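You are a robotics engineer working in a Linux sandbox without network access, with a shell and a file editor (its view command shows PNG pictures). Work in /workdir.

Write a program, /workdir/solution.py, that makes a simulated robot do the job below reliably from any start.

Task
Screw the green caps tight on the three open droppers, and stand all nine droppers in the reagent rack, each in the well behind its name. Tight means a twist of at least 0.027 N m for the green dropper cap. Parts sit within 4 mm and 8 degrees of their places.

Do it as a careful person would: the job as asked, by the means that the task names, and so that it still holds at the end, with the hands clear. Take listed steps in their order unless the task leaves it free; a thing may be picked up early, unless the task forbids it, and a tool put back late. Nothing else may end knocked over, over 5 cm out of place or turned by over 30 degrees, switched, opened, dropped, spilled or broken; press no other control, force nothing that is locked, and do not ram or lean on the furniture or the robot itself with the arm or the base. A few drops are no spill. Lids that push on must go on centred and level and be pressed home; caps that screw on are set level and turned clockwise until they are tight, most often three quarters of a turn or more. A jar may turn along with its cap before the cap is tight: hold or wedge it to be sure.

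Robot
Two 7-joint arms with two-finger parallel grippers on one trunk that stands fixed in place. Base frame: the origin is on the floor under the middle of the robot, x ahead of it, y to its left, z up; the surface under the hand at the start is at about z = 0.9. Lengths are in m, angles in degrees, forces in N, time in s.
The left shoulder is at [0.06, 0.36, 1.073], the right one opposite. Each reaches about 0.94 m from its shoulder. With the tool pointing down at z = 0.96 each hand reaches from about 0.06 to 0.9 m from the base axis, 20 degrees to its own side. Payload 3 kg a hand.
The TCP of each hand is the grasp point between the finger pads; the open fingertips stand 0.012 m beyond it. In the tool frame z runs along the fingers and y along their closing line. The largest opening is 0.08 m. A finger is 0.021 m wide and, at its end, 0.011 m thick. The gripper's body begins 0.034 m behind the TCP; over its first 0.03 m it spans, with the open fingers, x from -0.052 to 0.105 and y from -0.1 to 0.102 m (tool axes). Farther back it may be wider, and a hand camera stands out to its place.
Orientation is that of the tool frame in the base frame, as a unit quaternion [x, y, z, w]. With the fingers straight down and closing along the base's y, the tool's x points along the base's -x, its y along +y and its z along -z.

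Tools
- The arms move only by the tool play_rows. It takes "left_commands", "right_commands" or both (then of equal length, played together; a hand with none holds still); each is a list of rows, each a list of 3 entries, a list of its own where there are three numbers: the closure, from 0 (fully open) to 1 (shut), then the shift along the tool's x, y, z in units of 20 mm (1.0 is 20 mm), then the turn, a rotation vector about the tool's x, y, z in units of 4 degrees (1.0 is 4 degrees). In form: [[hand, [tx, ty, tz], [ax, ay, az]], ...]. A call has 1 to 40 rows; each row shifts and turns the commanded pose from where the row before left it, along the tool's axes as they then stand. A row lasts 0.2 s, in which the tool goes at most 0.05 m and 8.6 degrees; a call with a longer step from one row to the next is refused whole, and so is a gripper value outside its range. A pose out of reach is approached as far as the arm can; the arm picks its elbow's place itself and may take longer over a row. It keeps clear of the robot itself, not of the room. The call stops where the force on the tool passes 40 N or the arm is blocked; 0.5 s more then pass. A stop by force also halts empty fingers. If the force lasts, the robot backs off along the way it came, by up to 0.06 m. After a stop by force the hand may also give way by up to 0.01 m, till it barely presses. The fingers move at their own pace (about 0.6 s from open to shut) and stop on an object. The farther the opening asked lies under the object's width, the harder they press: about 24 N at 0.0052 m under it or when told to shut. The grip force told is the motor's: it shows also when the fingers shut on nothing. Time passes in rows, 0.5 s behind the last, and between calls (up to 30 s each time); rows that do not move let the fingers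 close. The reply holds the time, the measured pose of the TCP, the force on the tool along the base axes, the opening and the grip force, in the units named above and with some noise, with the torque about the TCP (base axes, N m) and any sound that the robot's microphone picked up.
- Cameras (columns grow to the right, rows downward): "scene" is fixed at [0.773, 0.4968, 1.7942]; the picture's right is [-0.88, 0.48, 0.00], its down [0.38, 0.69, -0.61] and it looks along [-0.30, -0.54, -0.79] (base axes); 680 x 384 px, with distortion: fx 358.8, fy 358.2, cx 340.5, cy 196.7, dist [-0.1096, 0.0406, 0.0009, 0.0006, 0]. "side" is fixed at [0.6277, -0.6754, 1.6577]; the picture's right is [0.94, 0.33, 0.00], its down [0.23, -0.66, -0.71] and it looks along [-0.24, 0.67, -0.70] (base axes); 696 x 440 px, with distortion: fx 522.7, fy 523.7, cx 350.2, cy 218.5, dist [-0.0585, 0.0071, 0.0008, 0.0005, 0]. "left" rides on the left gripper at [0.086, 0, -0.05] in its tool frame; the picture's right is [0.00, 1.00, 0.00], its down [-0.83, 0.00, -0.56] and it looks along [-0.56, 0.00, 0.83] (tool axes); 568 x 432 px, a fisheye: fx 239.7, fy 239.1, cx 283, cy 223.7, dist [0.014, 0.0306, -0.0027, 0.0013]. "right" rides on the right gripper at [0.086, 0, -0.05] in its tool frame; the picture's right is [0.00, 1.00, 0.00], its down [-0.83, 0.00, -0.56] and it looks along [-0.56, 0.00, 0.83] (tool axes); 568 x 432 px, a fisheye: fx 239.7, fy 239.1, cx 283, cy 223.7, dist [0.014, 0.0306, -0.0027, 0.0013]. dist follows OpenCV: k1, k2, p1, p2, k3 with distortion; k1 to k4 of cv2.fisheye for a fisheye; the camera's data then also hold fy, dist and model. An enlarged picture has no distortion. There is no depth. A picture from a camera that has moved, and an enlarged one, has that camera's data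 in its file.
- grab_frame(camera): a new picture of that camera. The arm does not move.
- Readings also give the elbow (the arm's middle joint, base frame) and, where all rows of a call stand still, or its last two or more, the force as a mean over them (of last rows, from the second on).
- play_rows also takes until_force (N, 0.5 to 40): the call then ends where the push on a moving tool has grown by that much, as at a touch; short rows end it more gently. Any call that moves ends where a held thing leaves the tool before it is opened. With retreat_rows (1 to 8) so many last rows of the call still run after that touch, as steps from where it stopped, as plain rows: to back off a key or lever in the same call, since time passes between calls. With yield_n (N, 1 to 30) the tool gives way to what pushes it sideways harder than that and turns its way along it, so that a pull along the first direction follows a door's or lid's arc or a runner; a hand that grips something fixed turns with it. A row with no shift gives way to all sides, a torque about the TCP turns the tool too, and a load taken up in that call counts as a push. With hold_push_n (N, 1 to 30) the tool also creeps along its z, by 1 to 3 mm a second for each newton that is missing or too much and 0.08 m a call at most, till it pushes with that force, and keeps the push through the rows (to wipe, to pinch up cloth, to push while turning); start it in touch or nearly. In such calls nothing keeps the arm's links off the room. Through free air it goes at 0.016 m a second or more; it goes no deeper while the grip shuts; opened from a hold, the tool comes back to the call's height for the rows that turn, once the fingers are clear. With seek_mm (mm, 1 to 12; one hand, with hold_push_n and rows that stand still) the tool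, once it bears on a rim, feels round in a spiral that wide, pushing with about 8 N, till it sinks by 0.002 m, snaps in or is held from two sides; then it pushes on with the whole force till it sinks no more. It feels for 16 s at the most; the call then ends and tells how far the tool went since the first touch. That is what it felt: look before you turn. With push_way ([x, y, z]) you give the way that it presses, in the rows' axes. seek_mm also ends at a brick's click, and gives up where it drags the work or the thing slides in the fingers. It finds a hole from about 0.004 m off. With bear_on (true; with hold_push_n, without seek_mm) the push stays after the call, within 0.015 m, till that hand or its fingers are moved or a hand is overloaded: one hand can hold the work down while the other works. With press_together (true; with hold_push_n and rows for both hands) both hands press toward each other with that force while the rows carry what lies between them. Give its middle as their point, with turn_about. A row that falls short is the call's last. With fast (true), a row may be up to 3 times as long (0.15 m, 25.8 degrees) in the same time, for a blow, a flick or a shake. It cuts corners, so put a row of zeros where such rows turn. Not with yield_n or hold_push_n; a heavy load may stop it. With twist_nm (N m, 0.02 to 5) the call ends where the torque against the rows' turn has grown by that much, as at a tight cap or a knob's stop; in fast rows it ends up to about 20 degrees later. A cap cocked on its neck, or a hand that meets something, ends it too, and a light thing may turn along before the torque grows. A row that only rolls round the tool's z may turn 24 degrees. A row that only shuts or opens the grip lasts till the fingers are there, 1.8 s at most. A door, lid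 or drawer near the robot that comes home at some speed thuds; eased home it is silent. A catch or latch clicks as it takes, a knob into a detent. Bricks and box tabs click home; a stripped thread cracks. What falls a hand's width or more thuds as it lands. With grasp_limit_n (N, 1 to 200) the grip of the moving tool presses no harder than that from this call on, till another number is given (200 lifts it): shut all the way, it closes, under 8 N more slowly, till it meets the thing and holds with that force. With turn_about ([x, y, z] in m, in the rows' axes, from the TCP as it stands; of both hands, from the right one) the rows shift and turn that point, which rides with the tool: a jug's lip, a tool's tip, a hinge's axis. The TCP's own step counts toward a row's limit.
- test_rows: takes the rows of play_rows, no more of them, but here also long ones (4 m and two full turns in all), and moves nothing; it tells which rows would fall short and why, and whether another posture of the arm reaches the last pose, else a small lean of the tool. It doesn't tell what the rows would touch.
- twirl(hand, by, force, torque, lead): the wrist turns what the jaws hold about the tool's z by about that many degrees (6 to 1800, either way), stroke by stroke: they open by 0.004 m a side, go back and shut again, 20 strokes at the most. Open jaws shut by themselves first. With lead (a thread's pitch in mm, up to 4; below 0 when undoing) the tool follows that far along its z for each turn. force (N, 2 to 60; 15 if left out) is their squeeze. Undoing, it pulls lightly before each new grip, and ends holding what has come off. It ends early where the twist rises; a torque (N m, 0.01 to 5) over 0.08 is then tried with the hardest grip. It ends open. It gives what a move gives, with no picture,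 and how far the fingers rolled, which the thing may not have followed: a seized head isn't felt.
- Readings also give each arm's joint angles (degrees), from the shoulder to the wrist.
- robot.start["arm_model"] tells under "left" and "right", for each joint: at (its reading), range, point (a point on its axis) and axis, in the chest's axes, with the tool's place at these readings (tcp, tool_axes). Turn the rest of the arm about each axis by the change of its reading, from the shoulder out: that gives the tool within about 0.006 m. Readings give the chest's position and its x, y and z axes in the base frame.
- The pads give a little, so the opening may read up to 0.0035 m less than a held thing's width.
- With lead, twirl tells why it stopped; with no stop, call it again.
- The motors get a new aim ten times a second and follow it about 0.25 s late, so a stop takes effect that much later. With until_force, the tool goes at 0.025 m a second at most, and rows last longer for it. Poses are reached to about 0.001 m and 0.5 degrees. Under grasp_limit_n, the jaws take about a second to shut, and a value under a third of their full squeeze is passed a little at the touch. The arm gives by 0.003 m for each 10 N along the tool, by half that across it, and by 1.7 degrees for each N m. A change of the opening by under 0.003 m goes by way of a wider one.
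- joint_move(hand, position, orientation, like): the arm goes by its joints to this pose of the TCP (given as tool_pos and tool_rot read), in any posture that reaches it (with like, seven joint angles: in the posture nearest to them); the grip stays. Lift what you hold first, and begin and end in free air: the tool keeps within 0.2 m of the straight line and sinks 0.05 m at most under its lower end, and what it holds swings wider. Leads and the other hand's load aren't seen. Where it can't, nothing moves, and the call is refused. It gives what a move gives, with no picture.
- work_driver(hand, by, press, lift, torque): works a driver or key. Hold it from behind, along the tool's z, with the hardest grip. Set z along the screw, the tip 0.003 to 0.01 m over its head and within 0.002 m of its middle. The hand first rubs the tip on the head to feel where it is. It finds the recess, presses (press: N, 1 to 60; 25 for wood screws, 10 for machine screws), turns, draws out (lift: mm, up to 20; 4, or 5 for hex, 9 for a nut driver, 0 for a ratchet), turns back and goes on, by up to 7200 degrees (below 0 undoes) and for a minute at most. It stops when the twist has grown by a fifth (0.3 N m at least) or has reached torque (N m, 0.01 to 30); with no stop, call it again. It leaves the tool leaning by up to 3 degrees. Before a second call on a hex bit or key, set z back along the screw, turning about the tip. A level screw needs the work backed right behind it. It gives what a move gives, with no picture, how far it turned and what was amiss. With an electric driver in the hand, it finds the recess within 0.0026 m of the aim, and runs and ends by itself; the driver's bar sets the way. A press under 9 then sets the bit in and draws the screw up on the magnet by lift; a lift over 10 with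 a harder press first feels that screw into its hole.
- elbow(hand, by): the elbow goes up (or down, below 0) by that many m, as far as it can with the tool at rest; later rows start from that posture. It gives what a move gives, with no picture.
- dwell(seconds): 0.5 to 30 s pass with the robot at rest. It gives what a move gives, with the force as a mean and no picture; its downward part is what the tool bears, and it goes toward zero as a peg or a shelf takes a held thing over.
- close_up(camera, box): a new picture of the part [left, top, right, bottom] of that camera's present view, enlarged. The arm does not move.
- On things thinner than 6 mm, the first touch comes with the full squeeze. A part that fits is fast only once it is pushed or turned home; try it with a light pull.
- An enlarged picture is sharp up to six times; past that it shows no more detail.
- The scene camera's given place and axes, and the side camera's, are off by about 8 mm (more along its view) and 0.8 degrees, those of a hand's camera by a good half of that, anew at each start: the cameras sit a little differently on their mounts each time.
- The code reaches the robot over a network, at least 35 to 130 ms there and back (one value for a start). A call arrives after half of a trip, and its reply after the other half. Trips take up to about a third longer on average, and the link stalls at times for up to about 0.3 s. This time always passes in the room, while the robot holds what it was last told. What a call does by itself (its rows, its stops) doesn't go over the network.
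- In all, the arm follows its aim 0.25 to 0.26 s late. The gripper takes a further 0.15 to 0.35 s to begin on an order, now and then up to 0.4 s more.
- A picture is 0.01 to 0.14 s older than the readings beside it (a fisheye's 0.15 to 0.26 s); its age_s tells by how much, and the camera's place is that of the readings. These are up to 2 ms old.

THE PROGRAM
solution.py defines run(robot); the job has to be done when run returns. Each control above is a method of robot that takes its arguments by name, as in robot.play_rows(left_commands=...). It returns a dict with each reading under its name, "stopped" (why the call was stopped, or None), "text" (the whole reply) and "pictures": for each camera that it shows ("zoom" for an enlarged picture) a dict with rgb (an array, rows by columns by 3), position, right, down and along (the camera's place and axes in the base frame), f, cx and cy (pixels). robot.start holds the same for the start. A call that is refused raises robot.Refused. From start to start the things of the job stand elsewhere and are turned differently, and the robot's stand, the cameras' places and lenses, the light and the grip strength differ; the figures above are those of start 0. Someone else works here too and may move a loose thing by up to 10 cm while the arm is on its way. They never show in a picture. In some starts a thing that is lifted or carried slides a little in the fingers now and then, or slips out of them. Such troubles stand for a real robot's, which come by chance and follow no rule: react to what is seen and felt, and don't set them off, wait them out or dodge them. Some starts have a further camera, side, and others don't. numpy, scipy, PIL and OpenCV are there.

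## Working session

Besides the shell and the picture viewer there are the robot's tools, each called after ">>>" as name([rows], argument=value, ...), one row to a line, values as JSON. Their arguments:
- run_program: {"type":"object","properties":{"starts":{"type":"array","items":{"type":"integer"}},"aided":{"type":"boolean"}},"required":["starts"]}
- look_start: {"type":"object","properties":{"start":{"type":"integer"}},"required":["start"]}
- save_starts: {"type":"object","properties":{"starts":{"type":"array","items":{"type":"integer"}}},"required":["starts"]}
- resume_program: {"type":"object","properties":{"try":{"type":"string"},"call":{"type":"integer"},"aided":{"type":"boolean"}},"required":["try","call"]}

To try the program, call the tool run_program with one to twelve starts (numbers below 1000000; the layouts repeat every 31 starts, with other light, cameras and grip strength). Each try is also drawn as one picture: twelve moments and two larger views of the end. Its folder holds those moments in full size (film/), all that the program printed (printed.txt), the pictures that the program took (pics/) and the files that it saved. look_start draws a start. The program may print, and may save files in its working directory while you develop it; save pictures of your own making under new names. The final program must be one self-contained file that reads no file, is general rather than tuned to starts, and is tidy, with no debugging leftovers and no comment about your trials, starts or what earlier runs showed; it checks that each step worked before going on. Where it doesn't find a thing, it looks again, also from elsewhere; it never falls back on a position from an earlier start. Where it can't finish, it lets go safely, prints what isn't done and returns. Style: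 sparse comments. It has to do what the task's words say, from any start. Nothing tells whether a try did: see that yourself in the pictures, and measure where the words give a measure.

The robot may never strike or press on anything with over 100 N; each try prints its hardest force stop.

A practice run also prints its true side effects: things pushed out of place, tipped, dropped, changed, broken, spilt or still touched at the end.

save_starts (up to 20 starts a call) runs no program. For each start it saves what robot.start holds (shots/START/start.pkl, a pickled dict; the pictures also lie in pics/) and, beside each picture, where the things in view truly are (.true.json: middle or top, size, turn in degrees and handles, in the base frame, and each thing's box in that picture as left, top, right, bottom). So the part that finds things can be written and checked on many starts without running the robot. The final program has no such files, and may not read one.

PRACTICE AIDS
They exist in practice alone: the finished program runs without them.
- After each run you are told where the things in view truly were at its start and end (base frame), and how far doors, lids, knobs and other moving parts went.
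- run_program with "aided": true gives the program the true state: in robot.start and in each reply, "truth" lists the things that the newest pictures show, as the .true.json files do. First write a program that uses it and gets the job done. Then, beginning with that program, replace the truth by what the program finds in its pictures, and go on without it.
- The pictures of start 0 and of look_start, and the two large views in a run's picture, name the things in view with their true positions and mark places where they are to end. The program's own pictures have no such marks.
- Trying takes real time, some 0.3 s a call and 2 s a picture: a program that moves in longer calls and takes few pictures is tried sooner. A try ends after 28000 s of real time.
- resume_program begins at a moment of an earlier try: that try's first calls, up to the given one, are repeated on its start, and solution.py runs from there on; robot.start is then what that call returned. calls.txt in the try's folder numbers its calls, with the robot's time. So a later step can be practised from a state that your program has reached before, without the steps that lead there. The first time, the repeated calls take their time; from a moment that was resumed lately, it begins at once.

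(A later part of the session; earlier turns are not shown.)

>>> run_program(starts=[1,2,3,4,5,6,9,13,16,22], aided=true)

```text
start 1: the program ran to its end; ended at 1010 s after 565 calls; force stops 0; side effects: none; picture: runs/016_start1/film.png
truly, at the start (base frame, m): thiosulfate dropper middle [0.737, 0.179, 0.94], turned -64.0 degrees; alkalinity dye dropper middle [0.729, 0.087, 0.94], turned -94.0 degrees; acid titrant dropper middle [0.613, 0.007, 0.94], turned -112.0 degrees; dpd buffer dropper middle [0.534, -0.166, 0.94], turned -88.0 degrees; dpd dye dropper middle [0.587, -0.214, 0.94], turned -96.0 degrees; phenol red dropper middle [0.584, -0.06, 0.94], turned -9.0 degrees; calcium buffer dropper middle [0.663, -0.048, 0.94], turned -80.0 degrees; calcium dye dropper middle [0.727, -0.051, 0.94], turned 71.0 degrees; edta titrant dropper middle [0.706, -0.171, 0.94], turned -78.0 degrees; green dropper cap middle [0.728, 0.276, 0.913], turned -109.0 degrees; green dropper cap middle [0.832, 0.129, 0.913], turned -103.0 degrees; green dropper cap middle [0.676, 0.0, 0.913], turned 80.0 degrees; yellow dropper cap middle [0.587, -0.214, 0.971], turned -96.0 degrees; yellow dropper cap middle [0.534, -0.166, 0.971], turned -88.0 degrees; photometer vial middle [0.54, -0.27, 0.936], turned -90.0 degrees; photometer vial middle [0.53, -0.34, 0.936], turned -90.0 degrees
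truly, at the end (base frame, m): thiosulfate dropper middle [0.412, -0.147, 0.947], turned -88.0 degrees; alkalinity dye dropper middle [0.411, -0.204, 0.947], turned 179.0 degrees; acid titrant dropper middle [0.412, -0.26, 0.947], turned -98.0 degrees; dpd buffer dropper middle [0.41, -0.318, 0.947], turned -133.0 degrees; dpd dye dropper middle [0.41, -0.374, 0.947], turned -126.0 degrees; phenol red dropper middle [0.349, -0.176, 0.947], turned 13.0 degrees; calcium buffer dropper middle [0.349, -0.232, 0.947], turned -140.0 degrees; calcium dye dropper middle [0.348, -0.288, 0.947], turned 3.0 degrees; edta titrant dropper middle [0.349, -0.345, 0.947], turned -93.0 degrees; green dropper cap middle [0.412, -0.26, 0.979], turned 46.0 degrees; green dropper cap middle [0.412, -0.147, 0.979], turned -6.0 degrees; green dropper cap middle [0.411, -0.204, 0.979], turned 159.0 degrees; yellow dropper cap middle [0.41, -0.374, 0.978], turned -126.0 degrees; blue dropper cap middle [0.349, -0.345, 0.978], turned -93.0 degrees; sample cup middle [0.53, 0.6, 0.939], turned -90.0 degrees; yellow dropper cap middle [0.41, -0.318, 0.978], turned -133.0 degrees
truly, parts that move: zero button slides from 0 (shut) to 3 (open) mm: -0 at the start, -0 to -0 on the way, -0 at the end; power button slides from 0 (shut) to 3 (open) mm: -0 at the start, -0 to -0 on the way, -0 at the end; photometer lid turns from 0 (shut) to 88 (open) degrees: 0 at the start, 0 to 0 on the way, 0 at the end; read button slides from 0 (shut) to 3 (open) mm: -0 at the start, -0 to -0 on the way, -0 at the end
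89 Trouble: a move was stopped: stopped in row 10 (right hand): the held thing left the tool; the commanded pose 
89 the green open dropper at (0.613, 0.007) is not in the fingers
434 Trouble: the left hand does not reach its place
1010 All nine droppers stand in the rack. | real 2018 cpu 143

start 2: the program ran to its end; ended at 702 s after 397 calls; force stops 0; side effects: none; picture: runs/016_start2/film.png
truly, at the start (base frame, m): thiosulfate dropper middle [0.758, 0.178, 0.94], turned -70.0 degrees; alkalinity dye dropper middle [0.652, 0.18, 0.941], turned -70.0 degrees; acid titrant dropper middle [0.637, 0.098, 0.941], turned -88.0 degrees; dpd buffer dropper middle [0.653, -0.207, 0.94], turned 157.0 degrees; dpd dye dropper middle [0.602, -0.27, 0.94], turned -47.0 degrees; phenol red dropper middle [0.571, -0.12, 0.94], turned -47.0 degrees; calcium buffer dropper middle [0.772, 0.0, 0.94], turned -64.0 degrees; calcium dye dropper middle [0.701, -0.062, 0.94], turned -86.0 degrees; edta titrant dropper middle [0.712, -0.207, 0.94], turned -120.0 degrees; green dropper cap middle [0.641, 0.354, 0.913], turned 173.0 degrees; green dropper cap middle [0.816, 0.127, 0.913], turned -71.0 degrees; green dropper cap middle [0.761, 0.057, 0.913], turned -101.0 degrees; paper towel middle [0.595, 0.18, 0.9]; yellow dropper cap middle [0.602, -0.27, 0.971], turned -47.0 degrees; red dropper cap middle [0.571, -0.12, 0.971], turned -47.0 degrees; yellow dropper cap middle [0.653, -0.207, 0.971], turned 157.0 degrees
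truly, at the end (base frame, m): thiosulfate dropper middle [0.451, 0.053, 0.94], turned -72.0 degrees; alkalinity dye dropper middle [0.469, 0.252, 0.913], turned -30.0 degrees; acid titrant dropper middle [0.458, 0.137, 0.94], turned -71.0 degrees; dpd buffer dropper middle [0.653, -0.207, 0.94], turned 157.0 degrees; dpd dye dropper middle [0.602, -0.27, 0.94], turned -47.0 degrees; phenol red dropper middle [0.571, -0.12, 0.94], turned -47.0 degrees; calcium buffer dropper middle [0.772, 0.0, 0.94], turned -64.0 degrees; calcium dye dropper middle [0.701, -0.062, 0.94], turned -86.0 degrees; edta titrant dropper middle [0.712, -0.207, 0.94], turned -120.0 degrees; green dropper cap middle [0.458, 0.137, 0.972], turned -101.0 degrees; green dropper cap middle [0.453, 0.225, 0.913], turned 149.0 degrees; green dropper cap middle [0.761, 0.057, 0.913], turned -101.0 degrees; paper towel middle [0.595, 0.18, 0.9]; pH comparator middle [0.572, 0.444, 0.947], turned -82.0 degrees; chlorine comparator middle [0.528, -0.046, 0.947], turned -96.0 degrees; sample cup middle [0.53, 0.6, 0.939], turned -90.0 degrees
truly, parts that move: zero button slides from 0 (shut) to 3 (open) mm: -0 at the start, -0 to -0 on the way, -0 at the end; photometer lid turns from 0 (shut) to 88 (open) degrees: 0 at the start, 0 to 0 on the way, 0 at the end; power button slides from 0 (shut) to 3 (open) mm: -0 at the start, -0 to -0 on the way, -0 at the end; read button slides from 0 (shut) to 3 (open) mm: -0 at the start, -0 to -0 on the way, -0 at the end
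503 Trouble: the green capped dropper at (0.372, 0.172) is not in the fingers
597 Trouble: the green cap at (0.315, 0.195) is no longer there
684 Trouble: the green cap at (0.450, 0.063) met something
702 Not done: ['THIOSULFATE', 'ALKALINITY DYE', 'ACID TITRANT', 'DPD BUFFER', 'DPD DYE', 'PHENOL RED', 'CALCIUM BU | real 1404 cpu 152

start 3: the program ran to its end; ended at 792 s after 437 calls; force stops 0; side effects: none; picture: runs/016_start3/film.png
truly, at the start (base frame, m): thiosulfate dropper middle [0.64, 0.26, 0.941], turned -102.0 degrees; alkalinity dye dropper middle [0.667, 0.185, 0.941], turned -103.0 degrees; acid titrant dropper middle [0.64, 0.1, 0.941], turned -85.0 degrees; dpd buffer dropper middle [0.553, -0.215, 0.94], turned -94.0 degrees; dpd dye dropper middle [0.613, -0.074, 0.94], turned -74.0 degrees; phenol red dropper middle [0.64, 0.016, 0.94], turned -51.0 degrees; calcium buffer dropper middle [0.676, -0.09, 0.94], turned -106.0 degrees; calcium dye dropper middle [0.694, -0.156, 0.94], turned -76.0 degrees; edta titrant dropper middle [0.756, -0.208, 0.94], turned -82.0 degrees; green dropper cap middle [0.772, 0.228, 0.913], turned 77.0 degrees; green dropper cap middle [0.758, 0.148, 0.913], turned -94.0 degrees; green dropper cap middle [0.765, 0.003, 0.913], turned -64.0 degrees; yellow dropper cap middle [0.553, -0.215, 0.971], turned -94.0 degrees; photometer lid middle [0.751, -0.36, 0.991], turned to 0.0 degrees (shut 0.0, open 88.0); blue dropper cap middle [0.694, -0.156, 0.971], turned -76.0 degrees; blue dropper cap middle [0.756, -0.208, 0.971], turned -82.0 degrees
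truly, at the end (base frame, m): thiosulfate dropper middle [0.409, -0.147, 0.947], turned -40.0 degrees; alkalinity dye dropper middle [0.411, -0.203, 0.947], turned -80.0 degrees; acid titrant dropper middle [0.411, -0.261, 0.947], turned -88.0 degrees; dpd buffer dropper middle [0.41, -0.317, 0.947], turned -72.0 degrees; dpd dye dropper middle [0.41, -0.374, 0.947], turned -112.0 degrees; phenol red dropper middle [0.347, -0.175, 0.947], turned -133.0 degrees; calcium buffer dropper middle [0.349, -0.232, 0.947], turned -37.0 degrees; calcium dye dropper middle [0.347, -0.29, 0.947], turned -53.0 degrees; edta titrant dropper middle [0.349, -0.345, 0.947], turned -74.0 degrees; green dropper cap middle [0.411, -0.261, 0.979], turned 174.0 degrees; green dropper cap middle [0.409, -0.147, 0.979], turned 85.0 degrees; green dropper cap middle [0.411, -0.203, 0.979], turned -152.0 degrees; yellow dropper cap middle [0.41, -0.374, 0.978], turned -112.0 degrees; blue dropper cap middle [0.349, -0.345, 0.978], turned -74.0 degrees; sample cup middle [0.53, 0.6, 0.939], turned -90.0 degrees; yellow dropper cap middle [0.41, -0.317, 0.978], turned -72.0 degrees
truly, parts that move: photometer lid turns from 0 (shut) to 88 (open) degrees: 0 at the start, 0 to 0 on the way, 0 at the end; zero button slides from 0 (shut) to 3 (open) mm: -0 at the start, -0 to -0 on the way, -0 at the end; power button slides from 0 (shut) to 3 (open) mm: -0 at the start, -0 to -0 on the way, -0 at the end; read button slides from 0 (shut) to 3 (open) mm: -0 at the start, -0 to -0 on the way, -0 at the end
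792 All nine droppers stand in the rack. | real 1583 cpu 116

start 4: the program ran to its end; ended at 820 s after 466 calls; force stops 0; side effects: none; picture: runs/016_start4/film.png
truly, at the start (base frame, m): thiosulfate dropper middle [0.64, 0.26, 0.941], turned -102.0 degrees; alkalinity dye dropper middle [0.652, 0.18, 0.941], turned -70.0 degrees; acid titrant dropper middle [0.737, 0.023, 0.94], turned -114.0 degrees; dpd buffer dropper middle [0.523, -0.149, 0.94], turned -47.0 degrees; dpd dye dropper middle [0.591, -0.155, 0.94], turned -92.0 degrees; phenol red dropper middle [0.603, -0.042, 0.94], turned -173.0 degrees; calcium buffer dropper middle [0.664, -0.049, 0.94], turned -95.0 degrees; calcium dye dropper middle [0.762, -0.072, 0.94], turned -75.0 degrees; edta titrant dropper middle [0.69, -0.251, 0.94], turned 96.0 degrees; green dropper cap middle [0.789, 0.178, 0.913], turned -73.0 degrees; green dropper cap middle [0.727, 0.128, 0.913], turned -100.0 degrees; green dropper cap middle [0.82, 0.027, 0.913], turned -64.0 degrees; blue dropper cap middle [0.69, -0.251, 0.971], turned 96.0 degrees; yellow dropper cap middle [0.591, -0.155, 0.971], turned -92.0 degrees; yellow dropper cap middle [0.523, -0.149, 0.971], turned -47.0 degrees; photometer vial middle [0.54, -0.27, 0.936], turned -90.0 degrees
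truly, at the end (base frame, m): thiosulfate dropper middle [0.409, -0.147, 0.947], turned 125.0 degrees; alkalinity dye dropper middle [0.409, -0.203, 0.947], turned -55.0 degrees; acid titrant dropper middle [0.411, -0.26, 0.947], turned -82.0 degrees; dpd buffer dropper middle [0.41, -0.318, 0.947], turned -130.0 degrees; dpd dye dropper middle [0.409, -0.374, 0.947], turned -115.0 degrees; phenol red dropper middle [0.347, -0.175, 0.947], turned 134.0 degrees; calcium buffer dropper middle [0.348, -0.231, 0.947], turned -140.0 degrees; calcium dye dropper middle [0.347, -0.289, 0.947], turned -142.0 degrees; edta titrant dropper middle [0.347, -0.346, 0.947], turned -99.0 degrees; green dropper cap middle [0.409, -0.147, 0.979], turned -92.0 degrees; green dropper cap middle [0.409, -0.203, 0.979], turned 24.0 degrees; green dropper cap middle [0.411, -0.26, 0.979], turned 64.0 degrees; yellow dropper cap middle [0.409, -0.374, 0.978], turned -115.0 degrees; blue dropper cap middle [0.347, -0.346, 0.978], turned -99.0 degrees; sample cup middle [0.53, 0.6, 0.939], turned -90.0 degrees; yellow dropper cap middle [0.41, -0.318, 0.978], turned -130.0 degrees
truly, parts that move: zero button slides from 0 (shut) to 3 (open) mm: -0 at the start, -0 to -0 on the way, -0 at the end; power button slides from 0 (shut) to 3 (open) mm: -0 at the start, -0 to -0 on the way, -0 at the end; photometer lid turns from 0 (shut) to 88 (open) degrees: 0 at the start, 0 to 0 on the way, 0 at the end; read button slides from 0 (shut) to 3 (open) mm: -0 at the start, -0 to -0 on the way, -0 at the end
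820 All nine droppers stand in the rack. | real 1645 cpu 123

start 5: the program ran to its end; ended at 847 s after 450 calls; force stops 0; side effects: none; picture: runs/016_start5/film.png
truly, at the start (base frame, m): thiosulfate dropper middle [0.525, 0.346, 0.94], turned -80.0 degrees; alkalinity dye dropper middle [0.668, 0.177, 0.941], turned 2.0 degrees; acid titrant dropper middle [0.641, 0.099, 0.941], turned -83.0 degrees; dpd buffer dropper middle [0.664, -0.067, 0.94], turned 3.0 degrees; dpd dye dropper middle [0.569, -0.221, 0.94], turned -125.0 degrees; phenol red dropper middle [0.659, 0.0, 0.94], turned -114.0 degrees; calcium buffer dropper middle [0.779, -0.043, 0.94], turned -73.0 degrees; calcium dye dropper middle [0.633, -0.202, 0.94], turned -120.0 degrees; edta titrant dropper middle [0.649, -0.256, 0.94], turned -169.0 degrees; green dropper cap middle [0.828, 0.191, 0.913], turned 144.0 degrees; green dropper cap middle [0.78, 0.13, 0.913], turned -91.0 degrees; green dropper cap middle [0.761, 0.018, 0.913], turned -59.0 degrees; yellow dropper cap middle [0.569, -0.221, 0.971], turned -125.0 degrees; blue dropper cap middle [0.633, -0.202, 0.971], turned -120.0 degrees; blue dropper cap middle [0.649, -0.256, 0.971], turned -169.0 degrees; photometer vial middle [0.54, -0.27, 0.936], turned -90.0 degrees
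truly, at the end (base frame, m): thiosulfate dropper middle [0.409, -0.145, 0.947], turned -45.0 degrees; alkalinity dye dropper middle [0.41, -0.203, 0.947], turned -86.0 degrees; acid titrant dropper middle [0.409, -0.261, 0.947], turned -110.0 degrees; dpd buffer dropper middle [0.409, -0.317, 0.947], turned 56.0 degrees; dpd dye dropper middle [0.411, -0.373, 0.947], turned -57.0 degrees; phenol red dropper middle [0.347, -0.175, 0.947], turned -98.0 degrees; calcium buffer dropper middle [0.347, -0.23, 0.947], turned -66.0 degrees; calcium dye dropper middle [0.347, -0.289, 0.947], turned -82.0 degrees; edta titrant dropper middle [0.348, -0.346, 0.947], turned -130.0 degrees; green dropper cap middle [0.409, -0.261, 0.979], turned -167.0 degrees; green dropper cap middle [0.409, -0.145, 0.979], turned 126.0 degrees; green dropper cap middle [0.41, -0.203, 0.979], turned 10.0 degrees; yellow dropper cap middle [0.411, -0.373, 0.978], turned -57.0 degrees; blue dropper cap middle [0.348, -0.346, 0.978], turned -130.0 degrees; sample cup middle [0.53, 0.6, 0.939], turned -90.0 degrees; yellow dropper cap middle [0.409, -0.317, 0.978], turned 56.0 degrees
truly, parts that move: zero button slides from 0 (shut) to 3 (open) mm: -0 at the start, -0 to -0 on the way, -0 at the end; power button slides from 0 (shut) to 3 (open) mm: -0 at the start, -0 to -0 on the way, -0 at the end; photometer lid turns from 0 (shut) to 88 (open) degrees: 0 at the start, 0 to 0 on the way, 0 at the end; top left test bench drawer slides from 0 (shut) to 655 (open) mm: 0 at the start, 0 to 0 on the way, 0 at the end; read button slides from 0 (shut) to 3 (open) mm: -0 at the start, -0 to -0 on the way, -0 at the end
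847 All nine droppers stand in the rack. | real 1771 cpu 125

start 6: the program ran to its end; ended at 820 s after 458 calls; force stops 0; side effects: none; picture: runs/016_start6/film.png
truly, at the start (base frame, m): thiosulfate dropper middle [0.64, 0.26, 0.941], turned -102.0 degrees; alkalinity dye dropper middle [0.636, 0.198, 0.941], turned 35.0 degrees; acid titrant dropper middle [0.653, 0.117, 0.941], turned 10.0 degrees; dpd buffer dropper middle [0.622, -0.049, 0.94], turned 131.0 degrees; dpd dye dropper middle [0.683, -0.17, 0.94], turned -73.0 degrees; phenol red dropper middle [0.641, 0.008, 0.94], turned -91.0 degrees; calcium buffer dropper middle [0.624, -0.14, 0.94], turned -120.0 degrees; calcium dye dropper middle [0.737, -0.223, 0.94], turned -116.0 degrees; edta titrant dropper middle [0.711, -0.067, 0.94], turned -59.0 degrees; green dropper cap middle [0.82, 0.143, 0.913], turned -62.0 degrees; green dropper cap middle [0.759, 0.215, 0.913], turned -59.0 degrees; green dropper cap middle [0.816, 0.035, 0.913], turned -103.0 degrees; blue dropper cap middle [0.624, -0.14, 0.971], turned -120.0 degrees; spa sample bottle cap middle [0.75, 0.46, 1.023], turned -84.0 degrees; pH comparator middle [0.572, 0.444, 0.947], turned -82.0 degrees; photometer vial middle [0.54, -0.27, 0.936], turned -90.0 degrees
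truly, at the end (base frame, m): thiosulfate dropper middle [0.41, -0.147, 0.947], turned -152.0 degrees; alkalinity dye dropper middle [0.409, -0.203, 0.947], turned -126.0 degrees; acid titrant dropper middle [0.411, -0.259, 0.947], turned -78.0 degrees; dpd buffer dropper middle [0.409, -0.316, 0.947], turned -123.0 degrees; dpd dye dropper middle [0.409, -0.374, 0.947], turned 24.0 degrees; phenol red dropper middle [0.348, -0.174, 0.947], turned -144.0 degrees; calcium buffer dropper middle [0.349, -0.232, 0.947], turned -81.0 degrees; calcium dye dropper middle [0.348, -0.288, 0.947], turned -169.0 degrees; edta titrant dropper middle [0.349, -0.346, 0.947], turned -89.0 degrees; green dropper cap middle [0.41, -0.147, 0.979], turned 70.0 degrees; green dropper cap middle [0.409, -0.203, 0.979], turned -97.0 degrees; green dropper cap middle [0.411, -0.259, 0.979], turned -87.0 degrees; yellow dropper cap middle [0.409, -0.374, 0.978], turned 24.0 degrees; blue dropper cap middle [0.349, -0.346, 0.978], turned -89.0 degrees; sample cup middle [0.53, 0.6, 0.939], turned -90.0 degrees; yellow dropper cap middle [0.409, -0.316, 0.978], turned -123.0 degrees
truly, parts that move: zero button slides from 0 (shut) to 3 (open) mm: -0 at the start, -0 to -0 on the way, -0 at the end; power button slides from 0 (shut) to 3 (open) mm: -0 at the start, -0 to -0 on the way, -0 at the end; photometer lid turns from 0 (shut) to 88 (open) degrees: 0 at the start, 0 to 0 on the way, 0 at the end; top left test bench drawer slides from 0 (shut) to 655 (open) mm: 0 at the start, 0 to 0 on the way, 0 at the end; read button slides from 0 (shut) to 3 (open) mm: -0 at the start, -0 to -0 on the way, -0 at the end
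820 All nine droppers stand in the rack. | real 1683 cpu 121

start 9: the program ran to its end; ended at 942 s after 542 calls; force stops 0; side effects: none; picture: runs/016_start9/film.png
truly, at the start (base frame, m): thiosulfate dropper middle [0.708, 0.145, 0.941], turned 30.0 degrees; alkalinity dye dropper middle [0.782, 0.082, 0.94], turned 96.0 degrees; acid titrant dropper middle [0.682, -0.084, 0.94], turned -98.0 degrees; dpd buffer dropper middle [0.747, -0.22, 0.94], turned -12.0 degrees; dpd dye dropper middle [0.755, -0.366, 0.94], turned -95.0 degrees; phenol red dropper middle [0.631, -0.184, 0.94], turned -90.0 degrees; calcium buffer dropper middle [0.785, -0.108, 0.94], turned -52.0 degrees; calcium dye dropper middle [0.676, -0.143, 0.94], turned -64.0 degrees; edta titrant dropper middle [0.846, -0.327, 0.94], turned 180.0 degrees; green dropper cap middle [0.792, 0.132, 0.913], turned -63.0 degrees; green dropper cap middle [0.877, 0.025, 0.913], turned -92.0 degrees; green dropper cap middle [0.793, 0.004, 0.913], turned -113.0 degrees; photometer vial middle [0.59, -0.37, 0.936], turned -90.0 degrees; reagent rack middle [0.418, -0.36, 0.915], turned -90.0 degrees; red dropper cap middle [0.631, -0.184, 0.971], turned -90.0 degrees; spa sample bottle cap middle [0.8, 0.36, 1.023], turned -84.0 degrees
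truly, at the end (base frame, m): thiosulfate dropper middle [0.461, -0.247, 0.947], turned -81.0 degrees; alkalinity dye dropper middle [0.459, -0.303, 0.947], turned -17.0 degrees; acid titrant dropper middle [0.461, -0.36, 0.947], turned -81.0 degrees; dpd buffer dropper middle [0.459, -0.416, 0.947], turned -132.0 degrees; dpd dye dropper middle [0.459, -0.474, 0.947], turned -72.0 degrees; phenol red dropper middle [0.397, -0.274, 0.947], turned -83.0 degrees; calcium buffer dropper middle [0.398, -0.332, 0.947], turned -134.0 degrees; calcium dye dropper middle [0.397, -0.389, 0.947], turned -87.0 degrees; edta titrant dropper middle [0.397, -0.446, 0.947], turned 112.0 degrees; green dropper cap middle [0.461, -0.36, 0.979], turned 39.0 degrees; green dropper cap middle [0.459, -0.303, 0.979], turned 19.0 degrees; green dropper cap middle [0.461, -0.247, 0.979], turned -125.0 degrees; blue dropper cap middle [0.397, -0.446, 0.978], turned 112.0 degrees; yellow dropper cap middle [0.459, -0.474, 0.978], turned -72.0 degrees; blue dropper cap middle [0.397, -0.389, 0.978], turned -87.0 degrees; yellow dropper cap middle [0.459, -0.416, 0.978], turned -132.0 degrees
truly, parts that move: zero button slides from 0 (shut) to 3 (open) mm: -0 at the start, -0 to -0 on the way, -0 at the end; photometer lid turns from 0 (shut) to 88 (open) degrees: 0 at the start, 0 to 0 on the way, 0 at the end
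942 All nine droppers stand in the rack. | real 1840 cpu 137

start 13: the program ran to its end; ended at 1024 s after 605 calls; force stops 0; side effects: none; picture: runs/016_start13/film.png
truly, at the start (base frame, m): thiosulfate dropper middle [0.786, 0.178, 0.94], turned -86.0 degrees; alkalinity dye dropper middle [0.701, 0.229, 0.941], turned -82.0 degrees; acid titrant dropper middle [0.691, 0.132, 0.941], turned 132.0 degrees; dpd buffer dropper middle [0.677, 0.034, 0.94], turned -49.0 degrees; dpd dye dropper middle [0.686, -0.133, 0.94], turned -51.0 degrees; phenol red dropper middle [0.618, -0.073, 0.94], turned -76.0 degrees; calcium buffer dropper middle [0.766, 0.008, 0.94], turned -83.0 degrees; calcium dye dropper middle [0.772, -0.041, 0.94], turned 53.0 degrees; edta titrant dropper middle [0.802, -0.182, 0.94], turned 171.0 degrees; green dropper cap middle [0.854, 0.268, 0.913], turned -66.0 degrees; green dropper cap middle [0.839, 0.174, 0.913], turned 108.0 degrees; green dropper cap middle [0.831, 0.101, 0.913], turned -80.0 degrees; red dropper cap middle [0.618, -0.073, 0.971], turned -76.0 degrees; yellow dropper cap middle [0.686, -0.133, 0.971], turned -51.0 degrees; photometer vial middle [0.59, -0.22, 0.936], turned -90.0 degrees; paper towel middle [0.645, 0.23, 0.9]
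truly, at the end (base frame, m): thiosulfate dropper middle [0.461, -0.096, 0.947], turned -90.0 degrees; alkalinity dye dropper middle [0.46, -0.154, 0.947], turned -169.0 degrees; acid titrant dropper middle [0.461, -0.211, 0.947], turned -90.0 degrees; dpd buffer dropper middle [0.461, -0.268, 0.947], turned -132.0 degrees; dpd dye dropper middle [0.46, -0.324, 0.947], turned -67.0 degrees; phenol red dropper middle [0.397, -0.125, 0.947], turned -31.0 degrees; calcium buffer dropper middle [0.398, -0.182, 0.947], turned -135.0 degrees; calcium dye dropper middle [0.397, -0.239, 0.947], turned -14.0 degrees; edta titrant dropper middle [0.397, -0.295, 0.947], turned 81.0 degrees; green dropper cap middle [0.461, -0.096, 0.979], turned 69.0 degrees; green dropper cap middle [0.461, -0.211, 0.979], turned 17.0 degrees; green dropper cap middle [0.46, -0.154, 0.979], turned -83.0 degrees; spare paper towel middle [0.39, -0.68, 0.9]; yellow dropper cap middle [0.46, -0.324, 0.978], turned -67.0 degrees; blue dropper cap middle [0.397, -0.295, 0.978], turned 81.0 degrees; sample cup middle [0.58, 0.65, 0.939], turned -90.0 degrees
truly, parts that move: power button slides from 0 (shut) to 3 (open) mm: -0 at the start, -0 to -0 on the way, -0 at the end; zero button slides from 0 (shut) to 3 (open) mm: -0 at the start, -0 to -0 on the way, -0 at the end; read button slides from 0 (shut) to 3 (open) mm: -0 at the start, -0 to -0 on the way, -0 at the end; photometer lid turns from 0 (shut) to 88 (open) degrees: 0 at the start, 0 to 0 on the way, 0 at the end
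294 Trouble: the green cap at (0.854, 0.268) is not in the fingers
1024 All nine droppers stand in the rack. | real 1926 cpu 138

start 16: the program ran to its end; ended at 573 s after 326 calls; force stops 0; side effects: none; picture: runs/016_start16/film.png
truly, at the start (base frame, m): thiosulfate dropper middle [0.69, 0.26, 0.941], turned -102.0 degrees; alkalinity dye dropper middle [0.776, 0.185, 0.94], turned -76.0 degrees; acid titrant dropper middle [0.69, 0.1, 0.941], turned -85.0 degrees; dpd buffer dropper middle [0.627, -0.148, 0.94], turned -85.0 degrees; dpd dye dropper middle [0.729, -0.13, 0.94], turned -86.0 degrees; phenol red dropper middle [0.706, -0.002, 0.94], turned 47.0 degrees; calcium buffer dropper middle [0.763, 0.014, 0.94], turned -67.0 degrees; calcium dye dropper middle [0.84, -0.227, 0.94], turned -116.0 degrees; edta titrant dropper middle [0.702, -0.083, 0.94], turned -119.0 degrees; green dropper cap middle [0.87, 0.201, 0.913], turned -143.0 degrees; green dropper cap middle [0.881, 0.13, 0.913], turned -61.0 degrees; green dropper cap middle [0.819, 0.137, 0.913], turned -50.0 degrees; yellow dropper cap middle [0.627, -0.148, 0.971], turned -85.0 degrees; paper towel middle [0.645, 0.18, 0.9]; photometer vial middle [0.59, -0.27, 0.936], turned -90.0 degrees; photometer vial middle [0.58, -0.34, 0.936], turned -90.0 degrees
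truly, at the end (base frame, m): thiosulfate dropper middle [0.453, 0.055, 0.94], turned -136.0 degrees; alkalinity dye dropper middle [0.456, 0.226, 0.94], turned -86.0 degrees; acid titrant dropper middle [0.46, 0.139, 0.94], turned -93.0 degrees; dpd buffer dropper middle [0.627, -0.148, 0.94], turned -85.0 degrees; dpd dye dropper middle [0.729, -0.13, 0.94], turned -86.0 degrees; phenol red dropper middle [0.706, -0.002, 0.94], turned 47.0 degrees; calcium buffer dropper middle [0.763, 0.014, 0.94], turned -67.0 degrees; calcium dye dropper middle [0.84, -0.227, 0.94], turned -116.0 degrees; edta titrant dropper middle [0.702, -0.083, 0.94], turned -119.0 degrees; green dropper cap middle [0.456, 0.226, 0.972], turned -12.0 degrees; green dropper cap middle [0.881, 0.13, 0.913], turned -61.0 degrees; green dropper cap middle [0.453, 0.055, 0.972], turned -111.0 degrees; spare paper towel middle [0.39, -0.73, 0.9]; pH comparator middle [0.622, 0.444, 0.947], turned -82.0 degrees; pool sample bottle cap middle [0.72, 0.58, 1.023], turned -84.0 degrees; photometer vial middle [0.58, -0.34, 0.936], turned -90.0 degrees
truly, parts that move: zero button slides from 0 (shut) to 3 (open) mm: -0 at the start, -0 to -0 on the way, -0 at the end; power button slides from 0 (shut) to 3 (open) mm: -0 at the start, -0 to -0 on the way, -0 at the end; photometer lid turns from 0 (shut) to 88 (open) degrees: 0 at the start, 0 to 0 on the way, 0 at the end
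483 Trouble: no hand gets at the green cap at (0.881, 0.130)
523 Trouble: no hand gets at the green cap at (0.881, 0.130)
573 Trouble: no hand gets at the green cap at (0.881, 0.130)
573 Not done: ['THIOSULFATE', 'ALKALINITY DYE', 'ACID TITRANT', 'DPD BUFFER', 'DPD DYE', 'PHENOL RED', 'CALCIUM BU | real 1219 cpu 147

start 22: the program ran to its end; ended at 683 s after 387 calls; force stops 0; side effects: none; picture: runs/016_start22/film.png
truly, at the start (base frame, m): thiosulfate dropper middle [0.69, 0.21, 0.941], turned -102.0 degrees; alkalinity dye dropper middle [0.702, 0.13, 0.941], turned -70.0 degrees; acid titrant dropper middle [0.69, 0.048, 0.941], turned -95.0 degrees; dpd buffer dropper middle [0.705, -0.143, 0.94], turned -152.0 degrees; dpd dye dropper middle [0.589, -0.253, 0.94], turned -67.0 degrees; phenol red dropper middle [0.725, -0.059, 0.94], turned 180.0 degrees; calcium buffer dropper middle [0.714, -0.21, 0.94], turned -82.0 degrees; calcium dye dropper middle [0.772, -0.093, 0.94], turned -70.0 degrees; edta titrant dropper middle [0.828, -0.163, 0.94], turned -86.0 degrees; green dropper cap middle [0.787, 0.142, 0.913], turned -120.0 degrees; green dropper cap middle [0.858, 0.071, 0.913], turned -126.0 degrees; green dropper cap middle [0.832, -0.055, 0.913], turned -77.0 degrees; yellow dropper cap middle [0.589, -0.253, 0.971], turned -67.0 degrees; photometer vial middle [0.59, -0.32, 0.936], turned -90.0 degrees; photometer vial middle [0.58, -0.39, 0.936], turned -90.0 degrees; reagent rack middle [0.418, -0.31, 0.915], turned -90.0 degrees
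truly, at the end (base frame, m): thiosulfate dropper middle [0.487, 0.217, 0.94], turned -107.0 degrees; alkalinity dye dropper middle [0.455, 0.055, 0.94], turned -85.0 degrees; acid titrant dropper middle [0.463, 0.137, 0.94], turned -77.0 degrees; dpd buffer dropper middle [0.705, -0.143, 0.94], turned -152.0 degrees; dpd dye dropper middle [0.589, -0.253, 0.94], turned -67.0 degrees; phenol red dropper middle [0.405, 0.2, 0.94], turned -143.0 degrees; calcium buffer dropper middle [0.714, -0.21, 0.94], turned -82.0 degrees; calcium dye dropper middle [0.385, 0.107, 0.94], turned -33.0 degrees; edta titrant dropper middle [0.828, -0.163, 0.94], turned -86.0 degrees; green dropper cap middle [0.463, 0.137, 0.972], turned 5.0 degrees; green dropper cap middle [0.487, 0.217, 0.972], turned 9.0 degrees; green dropper cap middle [0.48, -0.018, 0.911], turned -48.0 degrees; chlorine comparator middle [0.571, -0.123, 0.947], turned -92.0 degrees; blue dropper cap middle [0.385, 0.107, 0.971], turned -33.0 degrees; red dropper cap middle [0.405, 0.2, 0.971], turned -143.0 degrees; paper towel middle [0.645, 0.13, 0.9]
truly, parts that move: zero button slides from 0 (shut) to 3 (open) mm: -0 at the start, -0 to -0 on the way, -0 at the end; photometer lid turns from 0 (shut) to 88 (open) degrees: 0 at the start, 0 to 0 on the way, 0 at the end; power button slides from 0 (shut) to 3 (open) mm: -0 at the start, -0 to -0 on the way, -0 at the end
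563 Trouble: the green cap at (0.483, -0.022) is no longer there
626 Trouble: the green cap at (0.477, -0.019) is no longer there
682 Trouble: the green cap at (0.477, -0.019) is no longer there
683 Not done: ['THIOSULFATE', 'ALKALINITY DYE', 'ACID TITRANT', 'DPD BUFFER', 'DPD DYE', 'PHENOL RED', 'CALCIUM BU | real 1395 cpu 143
```

```bash
cd /workdir; cat > dev/lg.sh <<'EOF'
#!/bin/bash
# lg.sh run start from to
awk -F/ -v a=${3:-0} -v b=${4:-99999} '$1>=a && $1<=b' runs/$1_start$2/log.txt | sed 's/DBG //; s/stopped in row/row/; s/; the commanded pose is now the measured one//; s/(left hand): the torque grew by the amount asked/TQ/;s/(right hand): the torque grew by the amount asked/TQ/; s/ dropper at / /g; s/green /g./g' | cut -c1-${5:-170}
EOF
chmod +x dev/lg.sh; for s in 1 2 3 4 5 6 9 13 16 22; do echo "== $s"; grep -E "Trouble|heard|DBG left|not in|DBG seek" runs/016_start$s/log.txt | cut -c1-170; done; dev/lg.sh 016 2 60 520
```

```text
== 1
89/48 DBG ['heard: thud'] [0.358 0.559 1.242] [0.457 0.141 1.072]
89/48 DBG left None [0.358 0.559 1.242] [0.457 0.141 1.072]
89/48 Trouble: a move was stopped: stopped in row 10 (right hand): the held thing left the tool; the commanded pose is now the measured one
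89/48 the green open dropper at (0.613, 0.007) is not in the fingers
434/236 Trouble: the left hand does not reach its place
649/351 DBG seek stopped in row 3 (right hand): it sank and bears again, or is held from two sides; the commanded pose is now the measured one [-0.7 -0.3  7.3] [0.0, -0.5
691/375 DBG seek stopped in row 3 (right hand): it sank and bears again, or is held from two sides; the commanded pose is now the measured one [-1.4  0.2  7.4] [0.4, -0.3
879/481 DBG seek stopped in row 3 (right hand): it sank and bears again, or is held from two sides; the commanded pose is now the measured one [-0.7  2.7  7.4] [0.0, 0.5,
== 2
275/150 Trouble: the green cap at (0.450, -0.017) met something
386/216 Trouble: the green open dropper at (0.375, 0.172) is not in the fingers
386/216 the green open dropper at (0.375, 0.172) is not in the fingers
503/283 Trouble: the green capped dropper at (0.372, 0.172) is not in the fingers
597/337 Trouble: the green cap at (0.315, 0.195) is no longer there
684/386 Trouble: the green cap at (0.450, 0.063) met something
== 3
450/240 DBG seek stopped in row 3 (right hand): it sank and bears again, or is held from two sides; the commanded pose is now the measured one [-1.2  0.4  7.8] [0.1, 0.6,
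680/363 DBG seek stopped in row 3 (right hand): it sank and bears again, or is held from two sides; the commanded pose is now the measured one [2.3 0.4 7.9] [-0.4, -0.2, 
== 4
452/250 DBG seek stopped in row 3 (right hand): it sank and bears again, or is held from two sides; the commanded pose is now the measured one [-1.2  0.4  7.9] [-0.7, 0.9
== 5
463/242 DBG seek stopped in row 3 (right hand): it sank and bears again, or is held from two sides; the commanded pose is now the measured one [-1.7  0.2  7.6] [-0.2, 0.0
502/263 DBG seek stopped in row 3 (right hand): it sank and bears again, or is held from two sides; the commanded pose is now the measured one [-2.3 -1.9  7.9] [0.0, -0.1
574/302 DBG seek stopped in row 3 (right hand): it sank and bears again, or is held from two sides; the commanded pose is now the measured one [-1.6  0.6  7.6] [-1.2, -0.
705/364 DBG seek None [ 2.3 -0.6  8.2] [-2.4, 2.5, 1.0]
809/418 DBG seek stopped in row 3 (right hand): it sank and bears again, or is held from two sides; the commanded pose is now the measured one [-1.8 -0.9  7.4] [0.0, -0.2
== 6
477/261 DBG seek stopped in row 3 (right hand): it sank and bears again, or is held from two sides; the commanded pose is now the measured one [-2.2  1.1  8.3] [-0.2, -0.
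552/302 DBG seek stopped in row 3 (right hand): it sank and bears again, or is held from two sides; the commanded pose is now the measured one [-1.1  1.1  7.6] [0.3, 0.5,
632/343 DBG seek stopped in row 3 (right hand): it sank and bears again, or is held from two sides; the commanded pose is now the measured one [-0.5  0.7  7.8] [0.0, -1.3
744/404 DBG seek stopped in row 3 (right hand): it sank and bears again, or is held from two sides; the commanded pose is now the measured one [-1.5 -1.   7.9] [-0.8, -0.
== 9
577/325 DBG seek stopped in row 3 (right hand): it sank and bears again, or is held from two sides; the commanded pose is now the measured one [-2.7  0.5  8. ] [0.8, -0.1
837/472 DBG seek stopped in row 3 (right hand): it sank and bears again, or is held from two sides; the commanded pose is now the measured one [-0.4  0.7  7.8] [-0.5, -0.
== 13
294/171 Trouble: the green cap at (0.854, 0.268) is not in the fingers
594/345 DBG seek stopped in row 3 (right hand): it sank and bears again, or is held from two sides; the commanded pose is now the measured one [-2.1  0.2  7.4] [-0.1, -0.
634/368 DBG seek stopped in row 3 (right hand): it sank and bears again, or is held from two sides; the commanded pose is now the measured one [-2.4  0.6  7.8] [-0.5, 0.1
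748/436 DBG seek stopped in row 3 (right hand): it sank and bears again, or is held from two sides; the commanded pose is now the measured one [0.1 0.8 7.6] [0.1, 1.7, -0
== 16
193/107 Trouble: the hand met something over the green cap at (0.517, 0.022)
361/199 Trouble: the left hand does not reach its place
483/267 Trouble: no hand gets at the green cap at (0.881, 0.130)
523/298 Trouble: no hand gets at the green cap at (0.881, 0.130)
573/326 Trouble: no hand gets at the green cap at (0.881, 0.130)
== 22
445/246 Trouble: the green cap at (0.493, -0.008) met something
505/281 Trouble: the green cap at (0.477, -0.019) is no longer there
563/316 Trouble: the green cap at (0.483, -0.022) is no longer there
626/351 Trouble: the green cap at (0.477, -0.019) is no longer there
682/386 Trouble: the green cap at (0.477, -0.019) is no longer there
61/38 rack [0 1 2 3 4 5 6 7 8] [0.74 0.81 0.87 0.88 0.91 0.8  0.79 0.78 0.86] [0.39 0.7  0.67 0.71 0.65 0.59 0.68 0.68 0.68]
61/38 survey [] ['yellow capped (0.652, -0.207) 0.59', 'yellow capped (0.602, -0.269) 0.56', 'blue capped (0.712, -0.206) 0.61', 'blue capped (0.771, 0.000) 0.60', 'blue 
61/38 grasp g.open (0.637, 0.099) right 22.5 0 0.0272 60.6
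74/42 inspect g.open (0.637, 0.098) [-0.1 -0.8  0. ] 0.42 0.0
84/48 held g.open (0.459, 0.142) [-1.   0.5  0.1] [ 2.2 -0.4] 0.51
94/54 set down True [0.4563 0.1401 0.901 ]
97/56 grasp g.open (0.652, 0.180) left -52.5 0 0.0388 97.2
112/62 inspect g.open (0.652, 0.180) [-0.2  0.1  0. ] 0.56 0.0
127/71 held g.open (0.459, 0.054) [-0.9  0.1 -0.3] [ 0.8 -0. ] 0.53
134/75 set down True [0.4592 0.0553 0.9008]
137/77 grasp g.open (0.757, 0.178) left -52.5 0 0.0129 136.8
143/81 inspect g.open (0.758, 0.178) [0.7 0.1 0. ] 0.49 0.0
162/91 held g.open (0.452, 0.225) [ 0.9  0.5 -0.3] [-0.4  0.1] 0.41
168/94 set down True [0.4515 0.2244 0.9005]
171/96 grasp g.cap at (0.641, 0.355) left -7.5 0 0.0191 171.0
179/100 inspect g.cap at (0.641, 0.355) [-0.2  0.1  0. ] 0.55 1.0
191/107 held g.cap at (0.458, 0.140) [ 0.3  0.2 -0.3] [1.9 0. ] 0.77
191/108 inspect g.open (0.455, 0.140) [-1.3 -0.4  0. ] 0.44 0.0
194/110 held g.cap at (0.454, 0.140) [-0.2  0.3 -0.5] [0.1 0.5] 0.78
194/111 inspect g.open (0.456, 0.139) [ 0.6 -0.4  0. ] 0.47 0.0
205/119 settle 0.0003 [-0.0008  0.0005  0.0002] 0.32
208/120 seat True [ 0.8 -0.4 71.3] [ 1.1 -0.7 62.1] [0.0, 0.4, 0.9]
217/121 twist 252 None [0.4575 0.1387 0.9816] [-0.4, 0.1, 12.3] [0.09, 0.03, -0.03]
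220/122 twist 40 None [0.458  0.1383 0.9814] [-0.2, -0.2, 10.8] [0.19, 0.1, -0.02]
238/130 twist 58 row 19 TQ [0.4583 0.1372 0.9772] [0.3, 0.0, -0.3] [0.02, 0.04, 0.0]
239/131 twist 2 row 6 TQ [0.4591 0.1366 0.9771] [0.0, -0.2, 1.2] [-0.01, 0.04, -0.01]
242/134 inspect g.capped (0.457, 0.138) [ 1.8 -1.7  0. ] 0.65 1.0
242/134 tight 359.7870806063148 2 0.6
242/134 grasp g.cap at (0.816, 0.128) left -7.5 10 0.0129 242.4
250/138 inspect g.cap at (0.816, 0.128) [-0.1  0.1  0. ] 0.5 1.0
271/148 held g.cap at (0.450, -0.017) [-0.1  0.2 -0.4] [3.8 0. ] 0.73
275/150 Trouble: the g.cap at (0.450, -0.017) met something
282/154 held g.cap at (0.386, 0.095) [-0.5 -0.2 -0.2] [0.9 0. ] 0.74
290/159 set down True [0.384  0.0952 0.9014]
294/162 survey begins 1
330/192 survey [] ['g.capped (0.457, 0.137) 0.60', 'yellow capped (0.602, -0.269) 0.59', 'yellow capped (0.652, -0.207) 0.58', 'blue capped (0.712, -0.206) 0.63', 'blue c
330/192 grasp g.open (0.451, 0.223) right 90.0 0 0.037 330.1
353/196 inspect g.open (0.452, 0.224) [0.7 0.4 0. ] 0.61 0.0
361/202 held g.open (0.446, 0.219) [ 0.6  0.2 -0.8] [-0. -0.] 0.49
366/204 set down True [0.4462 0.219  0.9007]
369/206 grasp g.open (0.459, 0.055) right 82.5 0 0.0363 368.8
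374/210 inspect g.open (0.459, 0.055) [-0.5 -0.1  0. ] 0.55 0.0
386/216 Trouble: the g.open (0.375, 0.172) is not in the fingers
386/216 the g.open (0.375, 0.172) is not in the fingers
388/217 survey begins 2
423/247 survey [] ['g.capped (0.457, 0.137) 0.60', 'yellow capped (0.652, -0.207) 0.58', 'yellow capped (0.602, -0.269) 0.57', 'blue capped (0.712, -0.206) 0.62', 'blue c
423/247 grasp g.cap at (0.387, 0.090) right 75.0 0 0.0154 423.4
447/251 inspect g.cap at (0.387, 0.091) [-0.1  0.4  0. ] 0.6 1.0
458/258 held g.cap at (0.372, 0.172) [-0.   0.  -0.5] [2.6 0.1] 0.86
458/259 inspect g.open (0.371, 0.172) [-0.6 -0.3  0. ] 0.53 0.0
462/261 held g.cap at (0.371, 0.172) [ 0.1  0.3 -0. ] [1.2 0.2] 0.73
462/262 inspect g.open (0.372, 0.172) [ 0.4 -0.1  0. ] 0.45 0.0
473/271 settle 0.0003 [0.0014 0.0006 0.0008] 0.2
476/272 seat True [-1.3 -0.7 70.7] [-1.2  0.2 62.2] [0.1, -0.1, 0.5]
485/273 twist 252 None [0.3709 0.1707 0.9832] [-2.4, -0.5, 16.5] [-0.19, 0.09, 0.0]
488/274 twist 40 None [0.3708 0.1709 0.9829] [0.4, -0.7, 11.4] [-0.15, 0.01, 0.01]
502/282 settle 0.0005 [ 0.0004  0.0004 -0.0005] 0.24
503/283 Trouble: the g.capped (0.372, 0.172) is not in the fingers
504/284 survey begins 3
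```

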